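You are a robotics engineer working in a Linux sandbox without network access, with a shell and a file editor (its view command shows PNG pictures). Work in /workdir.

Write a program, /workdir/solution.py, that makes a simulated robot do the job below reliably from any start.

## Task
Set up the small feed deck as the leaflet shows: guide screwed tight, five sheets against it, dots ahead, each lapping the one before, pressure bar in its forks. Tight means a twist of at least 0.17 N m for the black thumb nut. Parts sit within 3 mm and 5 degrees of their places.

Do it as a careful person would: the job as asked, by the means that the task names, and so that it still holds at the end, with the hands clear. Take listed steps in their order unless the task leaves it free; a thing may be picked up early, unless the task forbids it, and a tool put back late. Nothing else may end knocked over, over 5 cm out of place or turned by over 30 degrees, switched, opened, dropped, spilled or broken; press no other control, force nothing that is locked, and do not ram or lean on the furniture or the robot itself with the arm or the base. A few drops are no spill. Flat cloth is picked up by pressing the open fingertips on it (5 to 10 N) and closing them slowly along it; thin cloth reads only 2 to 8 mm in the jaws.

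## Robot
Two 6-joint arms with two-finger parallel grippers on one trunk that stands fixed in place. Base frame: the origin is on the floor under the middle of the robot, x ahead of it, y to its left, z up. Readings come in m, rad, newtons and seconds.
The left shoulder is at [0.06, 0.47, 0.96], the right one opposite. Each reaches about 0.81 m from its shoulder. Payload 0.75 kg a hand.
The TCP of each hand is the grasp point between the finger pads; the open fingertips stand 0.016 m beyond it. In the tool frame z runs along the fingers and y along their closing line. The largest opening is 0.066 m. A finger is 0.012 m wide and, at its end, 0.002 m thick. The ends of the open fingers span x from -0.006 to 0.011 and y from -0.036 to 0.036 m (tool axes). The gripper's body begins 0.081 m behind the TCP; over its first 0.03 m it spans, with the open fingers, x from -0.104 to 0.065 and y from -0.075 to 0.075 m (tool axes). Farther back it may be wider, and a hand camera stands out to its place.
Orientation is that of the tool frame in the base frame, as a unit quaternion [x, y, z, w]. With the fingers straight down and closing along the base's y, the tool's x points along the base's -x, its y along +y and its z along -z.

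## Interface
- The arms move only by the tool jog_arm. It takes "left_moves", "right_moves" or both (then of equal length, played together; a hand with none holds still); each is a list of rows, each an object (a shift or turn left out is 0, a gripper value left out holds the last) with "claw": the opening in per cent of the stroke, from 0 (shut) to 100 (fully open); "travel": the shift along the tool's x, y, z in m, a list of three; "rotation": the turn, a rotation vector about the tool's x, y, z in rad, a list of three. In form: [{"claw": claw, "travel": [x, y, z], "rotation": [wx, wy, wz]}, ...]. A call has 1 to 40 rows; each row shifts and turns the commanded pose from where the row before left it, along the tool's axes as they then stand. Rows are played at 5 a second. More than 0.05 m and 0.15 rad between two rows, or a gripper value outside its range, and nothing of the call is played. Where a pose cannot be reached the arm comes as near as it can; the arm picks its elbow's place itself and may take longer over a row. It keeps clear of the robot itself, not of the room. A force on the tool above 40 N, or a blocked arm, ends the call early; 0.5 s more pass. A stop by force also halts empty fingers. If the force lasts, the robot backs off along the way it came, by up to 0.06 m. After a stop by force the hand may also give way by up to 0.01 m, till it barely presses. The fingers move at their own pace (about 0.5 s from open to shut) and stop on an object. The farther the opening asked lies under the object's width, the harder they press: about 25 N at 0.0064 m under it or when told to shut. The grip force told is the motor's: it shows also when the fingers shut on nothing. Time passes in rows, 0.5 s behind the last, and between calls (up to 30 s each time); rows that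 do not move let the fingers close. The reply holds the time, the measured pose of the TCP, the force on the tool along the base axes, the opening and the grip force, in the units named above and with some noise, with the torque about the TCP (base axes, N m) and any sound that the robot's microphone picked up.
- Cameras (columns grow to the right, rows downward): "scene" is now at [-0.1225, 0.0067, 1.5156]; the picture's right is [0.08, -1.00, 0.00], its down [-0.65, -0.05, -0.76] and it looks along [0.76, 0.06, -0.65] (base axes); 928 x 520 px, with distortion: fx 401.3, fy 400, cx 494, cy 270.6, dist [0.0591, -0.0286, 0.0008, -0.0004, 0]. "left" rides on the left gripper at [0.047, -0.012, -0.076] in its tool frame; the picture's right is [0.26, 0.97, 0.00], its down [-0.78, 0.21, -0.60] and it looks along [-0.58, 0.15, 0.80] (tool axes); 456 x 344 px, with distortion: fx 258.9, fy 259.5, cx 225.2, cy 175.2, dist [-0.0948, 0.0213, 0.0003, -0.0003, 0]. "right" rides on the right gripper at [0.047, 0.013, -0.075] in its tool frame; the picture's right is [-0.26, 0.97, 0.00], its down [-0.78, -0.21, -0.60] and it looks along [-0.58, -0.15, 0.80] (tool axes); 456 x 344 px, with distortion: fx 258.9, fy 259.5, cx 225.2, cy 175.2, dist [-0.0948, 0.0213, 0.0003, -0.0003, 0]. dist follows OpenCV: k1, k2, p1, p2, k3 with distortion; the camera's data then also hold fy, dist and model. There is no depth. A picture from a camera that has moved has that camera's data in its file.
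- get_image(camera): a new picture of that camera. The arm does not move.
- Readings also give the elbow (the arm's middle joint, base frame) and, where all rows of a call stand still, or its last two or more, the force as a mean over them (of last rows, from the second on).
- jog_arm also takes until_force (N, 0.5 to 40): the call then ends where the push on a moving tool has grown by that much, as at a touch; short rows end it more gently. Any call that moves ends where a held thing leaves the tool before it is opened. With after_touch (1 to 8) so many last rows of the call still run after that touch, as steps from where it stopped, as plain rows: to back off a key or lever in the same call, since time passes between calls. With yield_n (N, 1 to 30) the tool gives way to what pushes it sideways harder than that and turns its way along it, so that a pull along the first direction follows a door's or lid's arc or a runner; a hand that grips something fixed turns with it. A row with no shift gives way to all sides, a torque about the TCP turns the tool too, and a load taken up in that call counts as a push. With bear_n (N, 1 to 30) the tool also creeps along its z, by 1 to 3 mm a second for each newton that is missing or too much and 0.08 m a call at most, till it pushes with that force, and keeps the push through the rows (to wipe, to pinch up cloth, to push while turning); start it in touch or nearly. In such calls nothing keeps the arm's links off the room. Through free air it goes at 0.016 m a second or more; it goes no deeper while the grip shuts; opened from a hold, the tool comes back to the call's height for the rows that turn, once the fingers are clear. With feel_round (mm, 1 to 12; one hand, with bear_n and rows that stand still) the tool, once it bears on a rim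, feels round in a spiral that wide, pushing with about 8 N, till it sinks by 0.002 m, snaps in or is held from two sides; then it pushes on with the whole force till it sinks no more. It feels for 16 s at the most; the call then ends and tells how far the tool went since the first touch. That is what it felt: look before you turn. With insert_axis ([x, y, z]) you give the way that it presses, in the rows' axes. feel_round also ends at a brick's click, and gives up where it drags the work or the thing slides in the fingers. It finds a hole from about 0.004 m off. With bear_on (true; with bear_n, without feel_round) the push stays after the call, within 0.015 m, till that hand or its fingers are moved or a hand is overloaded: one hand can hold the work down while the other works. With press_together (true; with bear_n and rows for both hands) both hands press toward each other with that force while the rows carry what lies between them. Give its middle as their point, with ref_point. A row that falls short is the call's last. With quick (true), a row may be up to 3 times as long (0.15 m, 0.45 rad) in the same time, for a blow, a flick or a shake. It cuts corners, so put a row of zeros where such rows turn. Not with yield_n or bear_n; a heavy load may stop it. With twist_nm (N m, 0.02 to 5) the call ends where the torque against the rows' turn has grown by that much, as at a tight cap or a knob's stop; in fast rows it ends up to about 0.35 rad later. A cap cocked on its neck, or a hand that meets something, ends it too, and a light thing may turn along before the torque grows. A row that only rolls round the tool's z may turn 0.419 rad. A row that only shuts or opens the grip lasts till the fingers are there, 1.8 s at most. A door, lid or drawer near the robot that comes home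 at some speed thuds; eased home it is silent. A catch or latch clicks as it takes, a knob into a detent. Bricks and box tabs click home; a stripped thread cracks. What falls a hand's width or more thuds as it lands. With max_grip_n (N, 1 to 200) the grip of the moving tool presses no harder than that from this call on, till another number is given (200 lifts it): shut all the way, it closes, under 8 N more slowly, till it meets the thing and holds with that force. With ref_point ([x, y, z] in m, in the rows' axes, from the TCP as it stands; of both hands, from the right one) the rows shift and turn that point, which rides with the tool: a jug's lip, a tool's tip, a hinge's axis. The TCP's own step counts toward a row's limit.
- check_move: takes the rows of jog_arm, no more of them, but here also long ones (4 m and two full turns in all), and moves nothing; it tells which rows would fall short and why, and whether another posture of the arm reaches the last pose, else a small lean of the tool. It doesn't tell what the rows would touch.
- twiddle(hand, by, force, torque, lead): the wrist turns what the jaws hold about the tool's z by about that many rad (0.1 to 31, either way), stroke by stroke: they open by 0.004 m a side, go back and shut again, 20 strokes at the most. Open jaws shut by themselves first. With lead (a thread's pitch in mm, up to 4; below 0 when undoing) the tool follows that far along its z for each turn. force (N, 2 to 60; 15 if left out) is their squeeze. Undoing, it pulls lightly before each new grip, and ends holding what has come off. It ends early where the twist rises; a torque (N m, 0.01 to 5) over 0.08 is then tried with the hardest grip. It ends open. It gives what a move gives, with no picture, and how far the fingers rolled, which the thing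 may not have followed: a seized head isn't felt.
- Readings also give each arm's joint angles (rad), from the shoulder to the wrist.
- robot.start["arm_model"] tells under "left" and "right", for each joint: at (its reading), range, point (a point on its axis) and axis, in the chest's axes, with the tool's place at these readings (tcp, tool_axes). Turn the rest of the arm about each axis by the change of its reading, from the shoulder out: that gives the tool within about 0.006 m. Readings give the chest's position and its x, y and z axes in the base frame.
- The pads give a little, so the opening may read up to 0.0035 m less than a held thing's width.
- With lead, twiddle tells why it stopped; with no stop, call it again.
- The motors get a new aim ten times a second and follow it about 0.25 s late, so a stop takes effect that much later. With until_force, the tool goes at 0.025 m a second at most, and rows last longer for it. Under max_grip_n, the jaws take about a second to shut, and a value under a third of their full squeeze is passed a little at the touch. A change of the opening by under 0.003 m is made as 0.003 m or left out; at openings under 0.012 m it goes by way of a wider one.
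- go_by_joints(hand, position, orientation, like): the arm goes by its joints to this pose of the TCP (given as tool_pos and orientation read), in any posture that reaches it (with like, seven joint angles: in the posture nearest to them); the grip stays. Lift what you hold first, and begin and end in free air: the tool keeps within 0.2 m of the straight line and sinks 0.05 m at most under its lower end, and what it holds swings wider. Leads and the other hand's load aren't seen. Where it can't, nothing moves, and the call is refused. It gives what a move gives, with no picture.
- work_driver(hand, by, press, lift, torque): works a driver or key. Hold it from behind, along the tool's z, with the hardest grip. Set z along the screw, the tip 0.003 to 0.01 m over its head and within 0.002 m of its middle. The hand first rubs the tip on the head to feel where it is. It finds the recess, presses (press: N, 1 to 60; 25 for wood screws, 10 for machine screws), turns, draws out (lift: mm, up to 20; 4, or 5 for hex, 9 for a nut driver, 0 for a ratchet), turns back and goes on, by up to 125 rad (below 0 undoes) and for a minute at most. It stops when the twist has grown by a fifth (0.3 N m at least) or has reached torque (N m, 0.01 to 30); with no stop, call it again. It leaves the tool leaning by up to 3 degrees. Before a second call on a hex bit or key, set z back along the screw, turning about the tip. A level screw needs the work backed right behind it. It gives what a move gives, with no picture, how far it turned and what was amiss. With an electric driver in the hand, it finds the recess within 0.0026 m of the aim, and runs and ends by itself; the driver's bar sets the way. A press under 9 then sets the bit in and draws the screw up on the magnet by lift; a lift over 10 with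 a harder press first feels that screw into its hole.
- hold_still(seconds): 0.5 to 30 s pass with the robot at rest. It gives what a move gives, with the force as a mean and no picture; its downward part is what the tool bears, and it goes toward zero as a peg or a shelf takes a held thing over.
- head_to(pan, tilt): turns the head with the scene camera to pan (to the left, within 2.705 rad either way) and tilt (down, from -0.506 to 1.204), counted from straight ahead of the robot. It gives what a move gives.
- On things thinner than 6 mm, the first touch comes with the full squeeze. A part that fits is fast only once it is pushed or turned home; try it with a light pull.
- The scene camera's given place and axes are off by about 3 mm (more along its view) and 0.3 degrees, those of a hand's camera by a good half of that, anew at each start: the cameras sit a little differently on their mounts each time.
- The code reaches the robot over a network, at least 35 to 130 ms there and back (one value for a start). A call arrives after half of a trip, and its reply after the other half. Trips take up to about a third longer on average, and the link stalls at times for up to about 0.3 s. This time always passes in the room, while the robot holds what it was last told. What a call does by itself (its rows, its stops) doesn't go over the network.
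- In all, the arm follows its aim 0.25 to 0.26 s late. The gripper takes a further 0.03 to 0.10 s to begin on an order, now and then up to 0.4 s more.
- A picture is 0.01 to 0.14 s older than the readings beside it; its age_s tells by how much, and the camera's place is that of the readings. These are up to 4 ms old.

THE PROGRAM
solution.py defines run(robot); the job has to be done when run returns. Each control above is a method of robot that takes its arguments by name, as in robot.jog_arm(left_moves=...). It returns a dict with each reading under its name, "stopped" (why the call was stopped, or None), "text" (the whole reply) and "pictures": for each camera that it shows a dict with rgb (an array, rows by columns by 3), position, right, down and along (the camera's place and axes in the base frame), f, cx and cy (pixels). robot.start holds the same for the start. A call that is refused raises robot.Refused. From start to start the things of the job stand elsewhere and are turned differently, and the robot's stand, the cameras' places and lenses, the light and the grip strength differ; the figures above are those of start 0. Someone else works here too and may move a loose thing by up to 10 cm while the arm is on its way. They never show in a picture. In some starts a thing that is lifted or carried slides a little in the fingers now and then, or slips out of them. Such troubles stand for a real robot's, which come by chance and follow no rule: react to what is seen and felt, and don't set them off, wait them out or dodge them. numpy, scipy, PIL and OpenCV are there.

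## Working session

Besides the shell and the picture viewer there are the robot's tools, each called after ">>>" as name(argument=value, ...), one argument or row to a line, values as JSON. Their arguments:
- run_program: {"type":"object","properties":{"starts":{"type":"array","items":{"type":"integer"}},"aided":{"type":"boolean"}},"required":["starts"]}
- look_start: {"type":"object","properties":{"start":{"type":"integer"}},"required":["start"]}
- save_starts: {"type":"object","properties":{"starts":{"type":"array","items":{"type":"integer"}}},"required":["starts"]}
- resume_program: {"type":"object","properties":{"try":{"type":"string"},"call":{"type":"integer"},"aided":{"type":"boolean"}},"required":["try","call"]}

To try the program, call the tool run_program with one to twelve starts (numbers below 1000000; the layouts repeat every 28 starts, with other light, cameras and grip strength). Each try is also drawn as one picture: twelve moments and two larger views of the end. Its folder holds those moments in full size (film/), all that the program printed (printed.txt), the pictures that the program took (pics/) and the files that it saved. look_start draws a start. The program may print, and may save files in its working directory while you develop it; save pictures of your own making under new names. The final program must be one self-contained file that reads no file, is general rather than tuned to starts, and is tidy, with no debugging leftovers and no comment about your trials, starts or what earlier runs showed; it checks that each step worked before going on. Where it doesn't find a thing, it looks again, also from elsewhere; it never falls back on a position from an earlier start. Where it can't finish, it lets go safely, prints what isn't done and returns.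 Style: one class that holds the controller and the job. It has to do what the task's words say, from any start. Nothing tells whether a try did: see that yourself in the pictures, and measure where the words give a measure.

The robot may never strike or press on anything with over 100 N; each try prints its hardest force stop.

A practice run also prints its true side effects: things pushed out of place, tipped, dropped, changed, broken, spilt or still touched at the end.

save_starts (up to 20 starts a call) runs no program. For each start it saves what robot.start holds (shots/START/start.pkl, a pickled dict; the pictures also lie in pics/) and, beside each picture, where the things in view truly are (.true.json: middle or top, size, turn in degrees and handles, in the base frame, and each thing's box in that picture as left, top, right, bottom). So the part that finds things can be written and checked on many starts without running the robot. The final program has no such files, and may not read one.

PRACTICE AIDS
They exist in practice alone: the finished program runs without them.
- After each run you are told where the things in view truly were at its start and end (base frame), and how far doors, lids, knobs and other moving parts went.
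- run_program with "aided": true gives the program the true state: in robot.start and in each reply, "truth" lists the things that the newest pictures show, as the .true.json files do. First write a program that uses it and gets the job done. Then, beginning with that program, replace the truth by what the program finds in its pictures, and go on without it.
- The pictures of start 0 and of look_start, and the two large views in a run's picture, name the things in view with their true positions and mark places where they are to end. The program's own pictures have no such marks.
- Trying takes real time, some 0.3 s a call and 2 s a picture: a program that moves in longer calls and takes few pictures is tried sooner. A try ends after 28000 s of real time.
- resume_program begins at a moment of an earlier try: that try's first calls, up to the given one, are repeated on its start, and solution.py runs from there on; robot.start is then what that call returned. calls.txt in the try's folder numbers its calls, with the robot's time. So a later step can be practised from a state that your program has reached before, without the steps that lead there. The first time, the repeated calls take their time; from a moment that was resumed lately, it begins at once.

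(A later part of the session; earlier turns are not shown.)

```bash
cd /workdir && ls && wc -l *.py
```

```text
a1.py
a2.py
arm.py
base.py
build.sh
core.py
dbg.py
devlib.py
e1.py
e10.py
e11.py
e12.py
e13.py
e14.py
e15.py
e16.py
e17.py
e18.py
e19.py
e2.py
e3.py
e4.py
e5.py
e6.py
e7.py
e8.py
e9.py
full.py
g1.py
g2.py
hs.py
job1.py
job2.py
job3.py
kinds.py
lg.py
main.py
n1.py
old
p1.py
p2.py
p3.py
p4.py
pics
runs
sh.py
shapes.py
shots
show.py
solution.py
start0
top.py
truth.py
v
vision.py
zoom.py
    15 a1.py
    18 a2.py
   135 arm.py
    60 base.py
   413 core.py
    26 dbg.py
   119 devlib.py
    13 e1.py
    17 e10.py
    25 e11.py
    24 e12.py
    43 e13.py
    32 e14.py
    34 e15.py
    38 e16.py
    32 e17.py
    12 e18.py
    30 e19.py
    24 e2.py
    24 e3.py
    33 e4.py
    31 e5.py
    36 e6.py
    36 e7.py
    33 e8.py
    38 e9.py
   141 full.py
    13 g1.py
    14 g2.py
    12 hs.py
   368 job1.py
   291 job2.py
   245 job3.py
    74 kinds.py
    20 lg.py
     4 main.py
    17 n1.py
    52 p1.py
    15 p2.py
    18 p3.py
    18 p4.py
    12 sh.py
    66 shapes.py
    17 show.py
  1852 solution.py
    17 top.py
    14 truth.py
  1592 vision.py
    12 zoom.py
  6225 total
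```

```bash
cd /workdir && cat build.sh && cat core.py shapes.py
```

```text
#!/bin/sh
# usage: build.sh exp.py  (dev build)   |   build.sh (final build)
cd /workdir
cat core.py shapes.py arm.py kinds.py job[0-9].py > vision.py
if [ -n "$1" ]; then cat vision.py devlib.py "$@" > solution.py; else cat vision.py main.py > solution.py; fi
python3 -c "import ast;ast.parse(open('solution.py').read())" && wc -l solution.py
from types import SimpleNamespace

import cv2
import numpy as np
from scipy.optimize import linprog
from scipy.spatial.transform import Rotation

MM = 0.001
UP = np.array([0.0, 0.0, 1.0])


# ---------------------------------------------------------------- poses (4 x 4 matrices)

def turn(vector):
    return Rotation.from_rotvec(vector).as_matrix()


def turn_of(matrix):
    return Rotation.from_matrix(matrix[:3, :3]).as_rotvec()


def about(axis, angle):
    c, s = np.cos(angle), np.sin(angle)
    return np.array({'x': [[1, 0, 0], [0, c, -s], [0, s, c]], 'y': [[c, 0, s], [0, 1, 0], [-s, 0, c]],
                     'z': [[c, -s, 0], [s, c, 0], [0, 0, 1]]}[axis], float)


def frame(position=(0, 0, 0), axes=np.eye(3)):
    pose = np.eye(4)
    pose[:3, :3], pose[:3, 3] = axes, position
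    return pose


def inverse(pose):
    return frame(-pose[:3, :3].T @ pose[:3, 3], pose[:3, :3].T)


def carry(pose, points):
    return np.asarray(points) @ pose[:3, :3].T + pose[:3, 3]


def nudged(pose, step, pivot):
    """The pose shifted by step[:3] and turned by step[3:] about a point, all in the outer axes."""
    axes = turn(step[3:])
    return frame(pivot + step[:3] - axes @ pivot, axes) @ pose


def moves_about(pivot, shifts, turns):
    moves = np.tile(np.eye(4), (len(shifts), 1, 1))
    moves[:, :3, :3] = turn(turns)
    moves[:, :3, 3] = pivot + shifts - moves[:, :3, :3] @ pivot
    return moves


def gap(pose, target):
    """Shift and turn, in the outer axes, that take a pose to a target."""
    return np.r_[target[:3, 3] - pose[:3, 3], turn_of(target[:3, :3] @ pose[:3, :3].T)]


def yaw_of(pose):
    return np.arctan2(pose[1, 0], pose[0, 0])


def unit(vectors):
    return vectors / np.maximum(np.linalg.norm(vectors, axis=-1, keepdims=True), 1e-12)


# ---------------------------------------------------------------- shapes and their edges

def box(x, y, z, stuff):
    low, high = np.sort(np.array([x, y, z], float)).T * MM
    return SimpleNamespace(low=low, high=high, axis=None, stuff=stuff)


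def rod(axis, middle, radius, span, stuff):
    """A cylinder along one of the axes; middle holds its other two coordinates."""
    limits = [(m - radius, m + radius) for m in middle]
    limits.insert(axis, span)
    solid = box(*limits, stuff)
    solid.axis = axis
    return solid


def edges_of(solid, eye, spacing):
    """Points along the edges and the outline of a solid, with their directions."""
    points, tangents = [], []
    size, middle = solid.high - solid.low, (solid.high + solid.low) / 2

    def line(start, axis):
        count = int(size[axis] / spacing + 0.37) + 1
        along = np.eye(3)[axis]
        points.append(start + np.outer(((np.arange(count) + 0.5) / count - 0.5) * size[axis], along))
        tangents.append(np.tile(along, (count, 1)))

    if solid.axis is None:
        for axis in range(3):
            for signs in ((1, 1), (1, -1), (-1, 1), (-1, -1)):
                line(middle + np.insert(signs, axis, 0) * size / 2, axis)
    else:
        u, v, w = np.roll(np.eye(3), -solid.axis - 1, 0)
        radius = size @ u / 2
        count = int(9 * radius / spacing + 0.37) + 8
        angles = np.arange(count)[:, None] * 2 * np.pi / count
        for side in (-0.5, 0.5):
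            points.append(middle + side * size * w + radius * (np.cos(angles) * u + np.sin(angles) * v))
            tangents.append(np.cos(angles) * v - np.sin(angles) * u)
        a, b = (eye - middle) @ u, (eye - middle) @ v
        for side in (-1, 1):
            angle = np.arctan2(b, a) + side * np.arccos(min(1.0, radius / max(np.hypot(a, b), 1e-9)))
            line(middle + radius * (np.cos(angle) * u + np.sin(angle) * v), solid.axis)
    return np.vstack(points), np.vstack(tangents)


def outline_of(solids, spacing):
    return np.vstack([edges_of(solid, UP, spacing)[0] for solid in solids])


def cast(bodies, eye, rays):
    """For each ray the nearest hit: distance, number of the solid, and how much its face looks up."""
    nearest = np.full(len(rays), np.inf)
    which, rise = np.full(len(rays), -1), np.zeros(len(rays))
    number = 0
    for solids, pose in bodies:
        origin, local = carry(inverse(pose), eye), rays @ pose[:3, :3]
        local = np.where(np.abs(local) < 1e-9, 1e-9, local)
        for solid in solids:
            first, second = (solid.low - origin) / local, (solid.high - origin) / local
            enter, leave = np.minimum(first, second), np.maximum(first, second)
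            hit = np.flatnonzero((enter.max(1) < np.minimum(leave.min(1), nearest)) & (leave.min(1) > 0))
            enter, leave, ray = enter[hit], leave[hit], local[hit]
            if solid.axis is None:
                near, far = enter.max(1), leave.min(1)
                normal = -np.sign(ray) * (enter == near[:, None])
            else:
                across = 1 - np.eye(3)[solid.axis]
                offset, flat = (origin - (solid.low + solid.high) / 2) * across, ray * across
                radius = ((solid.high - solid.low) * across).max() / 2
                a, b = (flat ** 2).sum(1), flat @ offset
                root = np.sqrt(np.maximum(b * b - a * (offset @ offset - radius ** 2), 0))
                mantle = (-b - root) / a
                near, far = np.maximum(mantle, enter[:, solid.axis]), np.minimum((root - b) / a, leave[:, solid.axis])
                normal = np.where((near == mantle)[:, None], (offset + near[:, None] * flat) / radius,
                                  -np.sign(ray) * (1 - across))
            real = (near < far) & (near < nearest[hit]) & (near > 0)
            hit = hit[real]
            nearest[hit], which[hit], rise[hit] = near[real], number, normal[real] @ pose[2, :3]
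            number += 1
    return nearest, which, rise


def tops_under(bodies, points):
    """How high the topmost of some bodies reaches at each of these places."""
    eye = points.mean(0) + 20 * UP
    rays = unit(points - eye)
    return eye[2] + cast(bodies, eye, rays)[0] * rays[:, 2]


def distances(bodies, points):
    """How far each point lies outside the nearest of the bodies; below 0 inside."""
    nearest = np.full(len(points), np.inf)
    for solids, pose in bodies:
        low, high = np.array([s.low for s in solids]), np.array([s.high for s in solids])
        offsets = np.abs(carry(inverse(pose), points)[:, None] - (low + high) / 2)
        across = np.array([np.zeros(3) if s.axis is None else 1 - np.eye(3)[s.axis] for s in solids])
        beyond = np.where(across > 0, np.linalg.norm(offsets * across, axis=-1, keepdims=True), offsets) - (high - low) / 2
        outside = np.sqrt((np.maximum(beyond, 0) ** 2 * (1 - across / 2)).sum(-1))
        nearest = np.minimum(nearest, (outside + np.minimum(beyond.max(-1), 0)).min(1))
    return nearest


# ---------------------------------------------------------------- pictures

# Two convex pieces that cover a finger: x, distance outward from the pad, z (tool axes, mm).
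FINGER = ([(7, 0, 17), (-5, 0, 17), (7, 2, 17), (-5, 2, 17), (27, 0, -47), (25, 19, -45), (-17, 0, -66), (-17, 20, -66)],
          [(25, 2, -43), (25, 27, -43), (30, 2, -50), (30, 27, -50), (24, 2, -62), (24, 27, -62), (-15, 2, -66),
           (-15, 27, -66)])


def make_view(picture, pose=None):
    """A picture with its lens and the camera's pose (x to the right, y down, z ahead)."""
    if pose is None:
        axes = np.array([picture['right'], picture['down'], picture['along']]).T
        pose = frame(picture['position'], Rotation.from_matrix(axes).as_matrix())
    rgb = np.asarray(picture['rgb'], np.float32)
    return SimpleNamespace(rgb=rgb, smooth=cv2.GaussianBlur(rgb, (0, 0), 0.6), pose=pose, hidden=[],
                           focal=np.array([picture['f'], picture.get('fy', picture['f'])]),
                           centre=np.array([picture['cx'], picture['cy']]),
                           dist=np.asarray(picture.get('dist', np.zeros(5)), float))


def hide_fingers(view, mount, opening):
    """Marks the part of a hand camera's picture that the fingers take up."""
    for piece in FINGER:
        for side in (-1, 1):
            corners = np.array(piece) * MM
            corners[:, 1] = side * (corners[:, 1] + opening / 2)
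            local = carry(inverse(mount), corners)
            hull = cv2.convexHull(np.float32(local[:, :2] / np.maximum(local[:, 2:], 0.003)))[:, 0]
            sides = unit(np.roll(hull, -1, 0) - hull)
            outward = np.c_[sides[:, 1], -sides[:, 0]]
            view.hidden.append((outward, (outward * hull).sum(1)))


def lens(view, flat):
    """Pixels of points on the camera's plane z = 1."""
    k1, k2, p1, p2, k3 = view.dist
    x, y = flat[..., 0], flat[..., 1]
    r2 = np.minimum(x * x + y * y, 3.0)
    gain = 1 + r2 * (k1 + r2 * (k2 + r2 * k3))
    bent = np.stack([x * gain + 2 * p1 * x * y + p2 * (r2 + 2 * x * x),
                     y * gain + p1 * (r2 + 2 * y * y) + 2 * p2 * x * y], -1)
    return bent * view.focal + view.centre


def flatten(view, points):
    local = carry(inverse(view.pose), points)
    return local[..., :2] / np.maximum(local[..., 2:], 1e-4)


def project(view, points):
    return lens(view, flatten(view, points))


def in_sight(view, points, margin=4):
    """Which points lie in the picture and beside the fingers; all in front, where hidden is None."""
    flat = flatten(view, points)
    if view.hidden is None:
        return (flat ** 2).sum(-1) < 2.6
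    pixels = lens(view, flat)
    seen = (np.all((pixels > margin) & (pixels < np.array(view.rgb.shape[1::-1]) - 1 - margin), -1)
            & ((flat ** 2).sum(-1) < 2.6))
    for outward, limits in view.hidden:
        seen &= (flat @ outward.T - limits).max(-1) > (margin + 2) / view.focal[0]
    return seen


def covered(view):
    """The pixels that the fingers take up."""
    rows, columns = view.rgb.shape[:2]
    bent = (np.stack(np.meshgrid(np.arange(0, columns, 4), np.arange(0, rows, 4)), -1) + 1.5 - view.centre) / view.focal
    flat = bent / (1 + view.dist[0] * (bent ** 2).sum(-1, keepdims=True))
    mask = np.zeros(flat.shape[:2], bool)
    for outward, limits in view.hidden:
        mask |= (flat @ outward.T - limits).max(-1) < 4 / view.focal[0]
    return cv2.resize(np.uint8(mask), (columns, rows), interpolation=cv2.INTER_NEAREST) > 0


def sample(image, pixels):
    spots = np.float32(pixels).reshape(len(pixels), -1, 2)
    values = cv2.remap(image, spots[..., 0], spots[..., 1], cv2.INTER_LINEAR, borderMode=cv2.BORDER_REPLICATE)
    return values.reshape(pixels.shape[:-1] + image.shape[2:])


def expected_edges(view, fitted, others, spacing):
    """The edges of some bodies that should show in a view, with the colours on their two sides."""
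    eye, bodies = view.pose[:3, 3], fitted + others
    parts, number = [], 0
    for solids, pose in fitted:
        local_eye = carry(inverse(pose), eye)
        for solid in solids:
            points, tangents = edges_of(solid, local_eye, spacing)
            parts.append((carry(pose, points), tangents @ pose[:3, :3].T, np.full(len(points), number),
                          np.arange(len(points))))
            number += 1
    points, tangents, owner, index = (np.concatenate(column) for column in zip(*parts))
    keep = in_sight(view, points)
    points, tangents, owner, index = points[keep], tangents[keep], owner[keep], index[keep]
    rays, distance = unit(points - eye), np.linalg.norm(points - eye, axis=1)
    across = unit(np.cross(tangents, rays))
    depth, which, rise = (a.reshape(2, -1) for a in cast(
        bodies, eye, np.vstack([rays + across * 0.9 / view.focal[0], rays - across * 0.9 / view.focal[0]])))
    stuffs = np.array([s.stuff for solids, _ in bodies for s in solids] + ['any'])
    shade = np.where(stuffs[which] == 'alu', 0.9, 0.62 + 0.38 * np.clip(rise, 0, 1))
    colours = np.array([COLOURS[stuff] for stuff in stuffs], float)[which] * shade[..., None]
    slack = 8 * distance / view.focal[0]
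    keep = (np.any((which == owner) & (np.abs(depth - distance) < slack), 0) & np.all(depth > distance - slack, 0)
            & (np.linalg.norm(np.log(colours[0] / colours[1]), axis=1) > 0.4)
            & (np.linalg.norm(np.cross(tangents, rays), axis=1) > 0.25))
    points, tangents, across = points[keep], tangents[keep], across[keep]
    pixels = project(view, points)
    along = unit(project(view, points + 1e-4 * tangents) - pixels)
    normals = np.c_[-along[:, 1], along[:, 0]]
    normals *= np.sign(((project(view, points + 1e-4 * across) - pixels) * normals).sum(1))[:, None]
    return SimpleNamespace(points=points, pixels=pixels, normals=normals, outer=colours[0][keep],
                           inner=colours[1][keep], across=across, owner=owner[keep], index=index[keep])


def likeness(ratio, wanted):
    """How well a step in log colour fits the expected one, from 0 to 1."""
    size, wanted_size = np.linalg.norm(ratio, axis=-1), np.linalg.norm(wanted, axis=-1)
    cosine = (ratio * wanted).sum(-1) / np.maximum(size * wanted_size, 1e-6)
    share = size / wanted_size
    return np.clip((cosine - 0.6) / 0.3, 0, 1) * np.clip(np.minimum(2.2 * share - 0.2, 4.5 - share), 0, 1)


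def find_edges(view, edges, reach):
    """How far along its normal each expected edge lies in the picture, and how sure that is."""
    steps = np.arange(-reach - 2, reach + 2.1, 0.5)
    along = np.c_[-edges.normals[:, 1], edges.normals[:, 0]]
    lines = edges.pixels[:, None] + steps[:, None] * edges.normals[:, None]
    profile = sum(sample(view.smooth, lines + side * along[:, None]) for side in (-0.8, 0, 0.8)) / 3
    wanted = np.log((edges.outer + 8) / (edges.inner + 8))[:, None]
    fit = likeness(np.log((profile[:, 6:] + 8) / (profile[:, :-6] + 8)), wanted)[:, 1:-1]
    slope = np.einsum('nkc,nc->nk', profile[:, 4:-2] - profile[:, 2:-4], unit(edges.outer - edges.inner))
    before, here, after = slope[:, :-2], slope[:, 1:-1], slope[:, 2:]
    steps = steps[4:-4]
    score = fit * ((here >= before) & (here > after) & (here > 1.5))
    strength = here * score
    score = score * np.sqrt(np.maximum(strength, 0) / np.maximum(strength.max(1, keepdims=True), 1e-6))
    best = np.argmax(score * (1 - 0.5 * (steps / reach) ** 2), 1)
    pick = np.arange(len(best)), best
    shift = 0.25 * (before[pick] - after[pick]) / np.minimum(before[pick] - 2 * here[pick] + after[pick], -1e-6)
    return steps[best] + np.clip(shift, -0.25, 0.25), score[pick]


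def edge_slopes(view, edges, pivot):
    """How each edge moves along its normal when its body is shifted, or turned about a point."""
    pull = np.stack([((project(view, edges.points + 1e-5 * axis) - edges.pixels) * edges.normals).sum(1) / 1e-5
                     for axis in np.eye(3)], 1)
    return np.c_[pull, np.cross(edges.points - pivot, pull)]


def edge_votes(view, edges, moves, width):
    """For each of many moves (4 x 4) of the expected edges, how well the picture agrees, from 0 to 1."""
    few = np.linspace(0, len(edges.points) - 1, min(200, len(edges.points))).astype(int)
    image = np.log(cv2.GaussianBlur(view.rgb, (0, 0), 0.45 * width) + 8)
    wanted = 0.8 * np.log((edges.outer[few] + 8) / (edges.inner[few] + 8))
    span = edges.across[few] * np.linalg.norm(edges.points[few] - view.pose[:3, 3], axis=1)[:, None] * width / view.focal[0]
    points = np.float32(np.vstack([edges.points[few] + span, edges.points[few] - span]))
    rows, columns = view.rgb.shape[:2]
    free = np.float32(~covered(view))
    votes = []
    for chunk in np.array_split(np.float32(inverse(view.pose) @ moves), 1 + len(moves) // 1000):
        local = points @ chunk[:, :3, :3].transpose(0, 2, 1) + chunk[:, None, :3, 3]
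        pixels = lens(view, local[..., :2] / np.maximum(local[..., 2:], 0.01))
        outer, inner = np.split(sample(image, pixels), 2, 1)
        seen = sample(free, pixels) * np.all((pixels > 0) & (pixels < (columns - 1, rows - 1)), -1)
        seen = np.minimum(*np.split(seen, 2, 1))
        agreement = np.clip(1 - np.linalg.norm(outer - inner - wanted, axis=-1) / np.linalg.norm(wanted, axis=1), 0, 1)
        votes.append((agreement * seen).sum(1) / np.maximum(seen.sum(1), 0.7 * len(few)))
    return np.concatenate(votes)


def fit_edges(view, fitted, others, pivot, spread, reaches=(6, 4, 2.5, 2), spacing=3 * MM, step=None, along=False):
    """The shift and turn about a point that lay the edges of some bodies onto those in the picture.

    spread is the covariance of that step before the picture is taken into account. With along,
    the other bodies move too, as when it is the camera whose pose is in doubt.
    """
    step = np.zeros(6) if step is None else step.copy()
    stiffness = np.linalg.inv(spread)
    result = SimpleNamespace(step=step, spread=spread, share=0.0, count=0, rms=9.0)
    for reach in reaches:
        moved, rest = ([(solids, nudged(pose, step, pivot)) for solids, pose in group] for group in (fitted, others))
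        edges = expected_edges(view, moved, rest if along else others, spacing)
        if len(edges.points) < 8:
            return result
        offsets, sureness = find_edges(view, edges, reach)
        slopes = edge_slopes(view, edges, pivot + step[:3])
        change = np.zeros(6)
        for scale in reach * np.array([1.2, 0.9, 0.7, 0.6, 0.5]):
            misses = offsets - slopes @ change
            weights = sureness / (1 + (misses / (0.6 * scale)) ** 2) ** 2
            weights = weights / (0.5 ** 2 * max(1.0, weights.sum() / 40))
            firmness = slopes.T @ (slopes * weights[:, None]) + stiffness
            change = np.linalg.solve(firmness, slopes.T @ (weights * offsets) - stiffness @ step)
        step = np.r_[step[:3] + change[:3], turn_of(turn(change[3:]) @ turn(step[3:]))]
    misses = offsets - slopes @ change
    good = (sureness > 0.25) & (np.abs(misses) < 1.2)
    return SimpleNamespace(step=step, spread=np.linalg.inv(firmness), share=good.mean(), count=int(good.sum()),
                           rms=np.sqrt(np.mean(misses[good] ** 2)) if good.any() else 9.0,
                           edges=edges, misses=misses, good=good, offsets=offsets)


def search_aim(view, fitted, others, angle):
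    """The turn about the camera, up to this angle, that lays some bodies roughly onto the picture."""
    edges = expected_edges(view, fitted, others, 6 * MM)
    if len(edges.points) < 8:
        return np.zeros(3)
    sweeps = [np.arange(-int(angle / pace), int(angle / pace) + 1) * pace for pace in (0.012, 0.012, 0.03)]
    turns = np.stack(np.meshgrid(*sweeps), -1).reshape(-1, 3) @ view.pose[:3, :3].T
    turns = turns[np.linalg.norm(turns, axis=1) < 1.15 * angle]
    votes = edge_votes(view, edges, moves_about(view.pose[:3, 3], np.zeros_like(turns), turns), 3.0)
    return turns[np.argmax(votes * (1 - 0.1 * (turns ** 2).sum(1) / angle ** 2))]


def is_near(view, pose):
    return np.linalg.norm(pose[:3, 3] - view.pose[:3, 3]) < 0.5


def search_level(view, solids, pose, ground, span, yaws, count=1, taken=(), width=None):
    """The likeliest poses of a thing that may have been shifted level by up to span, and turned.

    Its middle lies on none of the bodies in taken.
    """
    origin, width = pose[:3, 3], width or (3.0 if is_near(view, pose) else 1.5)
    pace = 1.1 * width * np.linalg.norm(origin - view.pose[:3, 3]) / view.focal[0]
    sweeps = [np.arange(-int(extent / pace), int(extent / pace) + 1) * pace for extent in span]
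    shifts = np.stack(np.meshgrid(*sweeps, [0.0]), -1).reshape(-1, 3)
    shifts = shifts[(distances(taken, origin + shifts) > 6 * MM) & (np.abs(flatten(view, origin + shifts)) < 1.3).all(1)]
    bare = SimpleNamespace(**{**vars(view), 'hidden': None})
    found = []
    for yaw in yaws if len(shifts) else ():
        turned = nudged(pose, np.r_[0, 0, 0, 0, 0, yaw], origin)
        edges = expected_edges(bare, [(solids, turned)], ground, 4 * MM)
        if len(edges.points) >= 8:
            votes = edge_votes(view, edges, moves_about(origin, shifts, np.zeros_like(shifts)), width)
            found += [(votes[i], frame(shifts[i]) @ turned) for i in np.argsort(-votes)[:40 * count]]
    picked = []
    for vote, place in sorted(found, key=lambda pair: -pair[0]):
        if len(picked) < count and all(np.linalg.norm(place[:3, 3] - other[:3, 3]) > 0.022 for other in picked):
            picked.append(place)
    return picked


# ---------------------------------------------------------------- the parts (mm, in their own frames)

# Colours under neutral light; only their ratios count. 'any' makes no edges.
COLOURS = dict(bed=(215, 205, 200), belt=(58, 80, 50), blue=(22, 80, 160), stop=(66, 58, 56), mat=(108, 120, 102),
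               steel=(70, 68, 66), red=(195, 60, 55), alu=(160, 155, 150), nut=(42, 40, 40), paper=(236, 225, 205),
               dot=(145, 35, 32), rubber=(75, 42, 32), brass=(170, 128, 50), black=(12, 12, 12), any=(np.nan,) * 3)

# Deck: origin on the board under its middle, x along the feed, y to the left.
BED, BELT, STUD_TOP, FORK_TOP = 37.0, 41.1, 55.0, 75.0
STUDS = ((47.4, 90), (-77.6, 90))
TAILS = tuple(73.1 - 45 * i for i in range(5))
FORK_X = 107.3
DECK = ([box((-115, 141.5), (-117.5, 117.5), (22, BED), 'bed'),
         box((128.4, 138.4), (-115.6, 45.6), (BED, 48.7), 'stop'),
         box((-144.3, -138.7), (-130, 130), (3, 22.8), 'blue'),
         rod(1, (-124, BED - 11), 11, (-117.5, 117.5), 'any')]
        + [box((-122, 128.4), (y - 9.95, y + 9.95), (BED, BELT), 'belt') for y in (32, 0, -60, -92)]
        + [box((-138.7, 145.2), (side * 117.5, side * 130.2), (3, BED), 'blue') for side in (1, -1)]
        + [box((95.9, 118.6), (side * 112.5, side * 129.5), (BED, FORK_TOP), 'blue') for side in (1, -1)]
        + [rod(2, stud, 2.95, (BED, STUD_TOP), 'steel') for stud in STUDS]
        + [box((x - 0.8, x + 0.8), (-117.5, -110.5), (BED, BED + 0.05), 'red') for x in TAILS])
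DECK_BLOCK = [box((-144.3, 145.2), (-130.2, 130.2), (0, BED), 'any')]
BOARD = [box((-175, 385), (-400, 400), (-6, 0), 'mat')]

# Guide: origin under its middle, the wall on its right. On the bed, the wall's shadow blurs its edges.
WALL_Y, WALL_TOP, PLATE = -26.0, 21.0, 3.0
HOLES = ((45, 11.5), (-80, 11.5))
GUIDE = ([box((-109.8, 109.8), (-24.5, 27.4), (0, PLATE), 'alu'), box((-109.8, 109.8), (-27.4, -24.5), (0, WALL_TOP), 'alu')]
         + [rod(2, hole, 3.5, (PLATE, PLATE + 0.05), 'belt') for hole in HOLES])
FITTED_GUIDE = [GUIDE[0], box((-109.8, 109.8), (-27.4, -24.5), (0, WALL_TOP), 'any')]

# Nut: origin in the middle of its underside.
NUT_HEIGHT = 14.0
NUT = [rod(2, (0, 0), 12, (4.3, NUT_HEIGHT), 'nut'), rod(2, (0, 0), 7, (0, 4.3), 'nut'),
       rod(2, (0, 0), 3.35, (NUT_HEIGHT, NUT_HEIGHT + 0.05), 'black')]

# Sheet: origin in the middle of its underside, x along it, the dots on its left.
SHEET_THICKNESS, SHEET_HALF_WIDTH = 2.6, 27.2
SHEET = ([box((-80.2, 80.2), (-SHEET_HALF_WIDTH, SHEET_HALF_WIDTH), (0, SHEET_THICKNESS), 'paper')]
         + [rod(2, (x, 17), 4.1, (SHEET_THICKNESS, SHEET_THICKNESS + 0.05), 'dot') for x in (-57, -19, 19, 57)])
STAND = [box((x - 4, x + 4), (-18, 18), (0, 8.6), 'any') for x in (-55, 55)]

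# Bar: origin in the middle of its shaft, x along it toward the short end.
BAR = ([rod(0, (0, 0), 4, (-122, 122), 'steel')]
       + [rod(0, (0, 0), 21.5, (x - 5, x + 5), 'rubber') for x in (0, 60)]
       + [rod(0, (0, 0), 8, (x - 9, x + 9), 'brass') for x in (0, 60)])

# The room: about how high the board lies, and the plate that the arms stand on (base frame, m).
TABLE_HEIGHT = 0.74
PLATE_FRONT, PLATE_TOP = 0.185, 0.835
ARM_PLATE = [box((-300, 1000 * PLATE_FRONT), (-610, 610), (780, 1000 * PLATE_TOP), 'any')]

# Leaflet: it leans back from this pose in the deck's frame.
LEAFLET = [box((0, 20), (-212, 212), (0, 330), 'any')], frame([0.182, 0, 0], about('y', 0.63))

# A hand as the other hand's camera sees it (tool axes); the fingers are added for their opening.
HAND = [box((-32, 32), (-62, 62), (-112, -62), 'any'), box((-30, 65), (-36, 36), (-210, -62), 'any'),
        box((-104, -30), (-22, 22), (-150, -81), 'any')]

# Where the parts belong on the deck (mm), how much thread a nut runs down, and twists for it (N m).
SHEET_Y, SHEET_STEP = -29.8, 45.0
THREAD, SNUG, TIGHT = 6.3, 0.13, 0.18
STAGING_COST, ATTEMPTS = 4.0, 9
WHOLE_BOARD = (0.22, 0.45)
```

```bash
cd /workdir && cat arm.py kinds.py
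```

```text
# ---------------------------------------------------------------- the arms

DOWN = np.diag([-1.0, 1.0, -1.0])
FULL_OPENING = 0.066
PAD = np.array([2, 0, 10]) * MM
WRIST_REACH = 0.594
JOINT_LOW = np.array([-3.0, -1.75, 0.3, -2.0, 0.25, -2.95])
JOINT_HIGH = np.array([3.0, 1.19, 2.95, 2.0, 2.12, 2.95])
JOINT_PLAY = np.array([0.0045, 0.011, 0.0075, 0.003, 0.003, 0.008])
SAG = np.array([0, -0.02, -0.006, 0, 0, 0])
JOINT_LEVER = np.array([0.5, 0.55, 0.35, 0.2, 0.2, 0.06])

# Lines on the outline of an open finger (tool axes, mm): for the one farther from the camera, and the nearer one.
OUTLINE = (((-2.86, 33, 12), (-14.17, 33, -42)), ((0, 33, 16.42), (7, 33, 16.41)), ((9.3, 33.24, 13), (17.2, 48.86, -25))), \
          (((-1.62, 33, 12), (-6.46, 33, -42)), ((0, 33, 15.39), (7, 33, 15.05)), ((9.3, 34.63, 13), (17.2, 50.14, -25)))


def shoulder_of(side):
    return np.array([0.06, -0.47 * side, 0.96])


def forward(side, joints):
    """The tool's pose at these joint angles, and how it shifts and turns with each of them."""
    shoulder = shoulder_of(side)
    upper = about('z', side * joints[0]) @ about('y', joints[1])
    fore = upper @ about('y', joints[2])
    rolled = fore @ about('z', side * joints[3])
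    hand = rolled @ about('y', joints[4]) @ about('z', side * joints[5])
    elbow = shoulder + upper @ [0.06, 0, 0.3]
    wrist = elbow + 0.3 * fore[:, 2]
    tool = wrist + 0.2 * hand[:, 2]
    axes = np.array([side * UP, upper[:, 1], upper[:, 1], side * fore[:, 2], rolled[:, 1], side * hand[:, 2]])
    levers = tool - np.array([shoulder, shoulder, elbow, wrist, wrist, wrist])
    return frame(tool, hand), np.c_[np.cross(axes, levers), axes].T


def wrist_of(side, pose):
    return pose[:3, 3] - 0.2 * pose[:3, 2] - shoulder_of(side)


def joints_for(side, pose):
    wrist, upper, crank = wrist_of(side, pose), np.hypot(0.3, 0.06), np.arctan2(0.06, 0.3)
    heading = np.arctan2(wrist[1], wrist[0])
    bend = np.arccos(np.clip((wrist @ wrist - upper ** 2 - 0.09) / (0.6 * upper), -1, 1))
    lean = np.arctan2(np.hypot(*wrist[:2]), wrist[2]) - np.arctan2(0.3 * np.sin(bend), upper + 0.3 * np.cos(bend))
    hand = (about('z', heading) @ about('y', lean + bend)).T @ pose[:3, :3]
    return np.array([side * heading, lean - crank, bend + crank, side * np.arctan2(hand[1, 2], hand[0, 2]),
                     np.arccos(np.clip(hand[2, 2], -1, 1)), side * np.arctan2(hand[2, 1], -hand[2, 0])])


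def drawn_in(side, pose, limit):
    """The pose, moved level toward the shoulder as far as needed to reach it."""
    wrist = wrist_of(side, pose)
    excess = np.hypot(*wrist[:2]) - np.sqrt(limit ** 2 - wrist[2] ** 2)
    return shifted(pose, -max(excess, 0) * unit(wrist * [1, 1, 0]))


def shifted(pose, shift):
    return frame(shift) @ pose


def tool_axes(heading, pitch=0.0, roll=0.0):
    """Fingers down, then pitched ahead and rolled to the left, for a hand that faces this heading."""
    return about('z', heading) @ about('x', roll) @ about('y', -pitch) @ DOWN


def between(start, end, pace, turn_pace=0.12):
    """Poses at even steps on the straight way to the end."""
    step = gap(start, end)
    count = int(max(np.linalg.norm(step[:3]) / pace, np.linalg.norm(step[3:]) / turn_pace)) + 1
    return [nudged(start, step * (i + 1) / count, start[:3, 3]) for i in range(count)]


def hand_points(opening):
    """Points on the hand (tool axes), and how far each should keep from things."""
    points = []
    for z in (16, 12, 8, 3, -3, -10, -18, -28, -38, -48, -58, -66):
        back, front = np.interp(-z, (-16, 66), (-5, -17)), np.interp(-z, (-16, 25, 50, 66), (9, 18, 30, 24))
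        thickness = np.interp(-z, (-16, 25, 45), (2, 16, 27))
        points += [(x, side * (opening / MM / 2 + y), z) for x in (back, (back + front) / 2, front)
                   for y in (0, thickness) for side in (-1, 1)]
    points += [(x, y, z) for x in (-30, 0, 30) for y in np.arange(-75, 76, 15) for z in (-81, -100)]
    points += [(x, y, z) for x in (-104, -70, 48, 65) for y in (-30, -10, 10, 30) for z in (-81, -111)]
    points += [(x, y, z) for x in (-35, 35) for y in (-35, 35) for z in (-140, -170, -200)]
    points = np.array(points) * MM
    return points, np.interp(-points[:, 2], (-0.016, 0.02, 0.08), (0.8 * MM, 3 * MM, 6 * MM))


def hand_solids(opening):
    """Boxes round the hand and its fingers."""
    half = opening / MM / 2
    steps = (((-6, 12), 5, (4, 17)), ((-8, 15), 10, (-10, 4)), ((-11, 20), 17, (-25, -10)), ((-18, 31), 28, (-66, -25)))
    return HAND + [box(x, (side * half, side * (half + thickness)), z, 'any') for x, thickness, z in steps for side in (-1, 1)]


def grip_at(x, y, floor, heading, pitch):
    """The tool's pose with the pads at a place (mm) and the fingertips down to a level; angles in degrees."""
    axes = tool_axes(np.radians(heading), np.radians(pitch))
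    height = floor + 6 * abs(axes[2, 2]) + 7 * abs(axes[2, 0])
    return frame(np.array([x, y, height]) * MM - axes @ PAD, axes)


def outline_edges(view, tool, near_side):
    """The open fingers' outline as expected edges."""
    points, pixels, normals = [], [], []
    for side in (-1, 1):
        middle = project(view, carry(tool, np.array([5, 36 * side, -5]) * MM))
        for ends, count in zip(OUTLINE[int(side == near_side)], (16, 5, 12)):
            line = carry(tool, np.linspace(*np.array(ends) * [1, side, 1] * MM, count))
            spots = project(view, line)
            normal = unit(np.gradient(spots, axis=0))[:, ::-1] * [-1, 1]
            points.append(line), pixels.append(spots)
            normals.append(normal * np.sign(((spots - middle) * normal).sum()))
    shade = np.ones((sum(map(len, points)), 3))
    return SimpleNamespace(points=np.vstack(points), pixels=np.vstack(pixels), normals=np.vstack(normals),
                           outer=110 * shade, inner=30 * shade)


def mount_from_fingers(views, mount):
    """Where the camera truly sits on the tool, from pictures that show the open fingers."""
    mount = mount.copy()
    for reach in (14, 10, 6, 4, 3, 2):
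        firmness, pull = np.eye(3) / (3 * MM) ** 2, np.zeros(3)
        for view in views:
            view = SimpleNamespace(**{**vars(view), 'pose': mount})
            edges = outline_edges(view, np.eye(4), np.sign(mount[1, 3]))
            offsets, sureness = find_edges(view, edges, reach)
            slopes = edge_slopes(view, edges, np.zeros(3))[:, :3]
            weights = sureness / (1 + (offsets / (0.5 * reach)) ** 2) ** 2 * (edges.pixels[:, 1] < len(view.rgb) - 5)
            firmness += slopes.T @ (slopes * weights[:, None])
            pull += slopes.T @ (weights * offsets)
        mount[:3, 3] -= np.linalg.solve(firmness, pull)
    return mount


# ---------------------------------------------------------------- how each kind of part is held and put down

def spread_of(level, height, tilt, yaw):
    """Covariance of a pose from its likely errors in mm and degrees."""
    return np.diag(np.r_[np.array([level, level, height]) * MM, np.radians([tilt, tilt, yaw])] ** 2)


def pose_at(x, y, z, yaw=0.0):
    """A level pose from mm and degrees."""
    return frame(np.array([x, y, z]) * MM, about('z', np.radians(yaw)))


def turned_ways(axis, degrees, price):
    """Turns of a part about one of its own axes, each with its cost."""
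    return [(price * (angle / 45) ** 2, frame(axes=about(axis, np.radians(angle)))) for angle in degrees]


def raised_ways(lifts, rolls):
    """Poses from which a sheet may be let go: lifted a little, and with its front edge tipped up."""
    rear = np.array([0, -SHEET_HALF_WIDTH * MM, 0])
    return [(lift / 8 + (roll / 13) ** 2, nudged(np.eye(4), np.r_[0, 0, lift * MM, np.radians(roll), 0, 0], rear))
            for lift in lifts for roll in rolls]


# grips: where the tool may hold the part; ways and releases: how else the part may be posed at its pick and its
# place; stages: where on the deck it may be put down between two grips; play: how it may sit in the fingers;
# limits: how far it may be seen off its place (level and height in mm, turn in degrees).
AS_IT_IS = turned_ways('z', [0], 0)
ANY_HEADING = turned_ways('z', range(-135, 136, 15), 0.02)
BAR_LYING = frame([0, 0, 22 * MM], about('y', -0.044))
KINDS = SimpleNamespace(
    guide=SimpleNamespace(
        name='guide', solids=GUIDE, lying=pose_at(0, 0, 0.5), round=False, limits=(4, 3, 2.5),
        width=3 * MM, opening=26 * MM, release=20 * MM, force=200, play=(1, 0.5, 0.6, 3, 1, 0.7),
        grips=[((pitch / 35) ** 2 + (x / 25) ** 2, grip_at(x, WALL_Y, PLATE + 3, 0, pitch))
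               for x in (0, -15, -30) for pitch in (0, 10, 20, 30, 38, 45, -12, -25)],
        ways=AS_IT_IS, releases=AS_IT_IS, stages=[pose_at(-5, y, BELT) for y in (-30, 16, -76)]),
    nut=SimpleNamespace(
        name='nut', solids=NUT, lying=pose_at(0, 0, 0.5), round=True, limits=(4, 3, 180),
        width=24.2 * MM, opening=40 * MM, release=34 * MM, force=200, play=(1.5, 0.5, 0.4, 0.3, 0.5, 0.3),
        grips=[((pitch / 22) ** 2, grip_at(1, 0, 3.5, 0, pitch)) for pitch in (0, 10, 20, 28, 35, 42, 48, -15, -30)],
        ways=ANY_HEADING, releases=ANY_HEADING, stages=[pose_at(-90, y, BELT) for y in (32, 0, -60, -92)]),
    sheet=SimpleNamespace(
        name='sheet', solids=SHEET, lying=pose_at(0, 0, 8.8), round=False, limits=(2.2, 2.5, 3.5),
        width=54.4 * MM, opening=FULL_OPENING, release=FULL_OPENING, force=8, play=(2, 1, 1.5, 1, 2, 1),
        grips=[((pitch / 40) ** 2 + (x / 35) ** 2, grip_at(x * way, 0, -2.5, 90 - 90 * way, pitch))
               for way in (1, -1) for x in (0, -10, -28, -45, -66, 10, 28) for pitch in (0, 12, 22, 32, 40, -15)]
        + [(8 + (pitch / 25) ** 2 + (x / 25) ** 2, grip_at(x * way, 0, 1.5, 90 - 90 * way, pitch))
           for way in (1, -1) for x in (0, -20) for pitch in (0, 12, 22, 32, 40)],
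        ways=AS_IT_IS, releases=raised_ways((2, 4.5, 7, 10), (0, 5, 10, 15, 20)),
        stages=[pose_at(x, y, BELT, -90) for x in (-100, -55) for y in (-36, -45)]),
    bar=SimpleNamespace(
        name='bar', solids=BAR, lying=BAR_LYING, round=False, limits=(3.5, 3, 1.5),
        width=8 * MM, opening=24 * MM, release=20 * MM, force=200, play=(2, 0.5, 1.5, 0.3, 3, 0.7),
        grips=[((pitch / 30) ** 2 + abs(x - 30) / 100, grip_at(x + 0.25 * pitch, 0, -9, 0, pitch))
               for x in (30, -28) for pitch in (0, 10, 20, -10, -20, -28)],
        ways=turned_ways('x', (0, 15, -15, 30, -30), 2), releases=turned_ways('x', range(-48, 49, 8), 1.5),
        stages=[pose_at(-40, y, 0) @ BAR_LYING for y in (-230, -290)]))
STROKE_GRIPS = [(pitch, 3.5) for pitch in (0, 10, 18, 25, 31, 37, 43, 48, 52, 56)] + [(pitch, 6) for pitch in (39, 42, 45, 48)]
GUIDE_PLACE, BAR_PLACE = pose_at(2.4, 78.5, BED), pose_at(FORK_X, 0, 66, -90)

# Where the shut fingertips stand behind the tail of a sheet before they push it, and the gap to it (mm).
PUSH_GAP = 4.0
PUSH_TIPS = [((pitch / 30) ** 2, grip_at(0, -SHEET_HALF_WIDTH - PUSH_GAP - 3, -2, heading, pitch))
             for heading in (0, 180) for pitch in (0, 12, 22, 32, 40)]


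def misfit(kind, pose, place):
    """How far a part lies from its place, as a share of its limits."""
    miss, axes = gap(place, pose), 1 if kind is KINDS.bar else 3
    turned = np.arccos(np.clip((pose[:3, :axes] * place[:3, :axes]).sum(0).min(), -1, 1))
    return max(np.array([np.hypot(*miss[:2]) / MM, abs(miss[2]) / MM, np.degrees(turned)]) / kind.limits)
```

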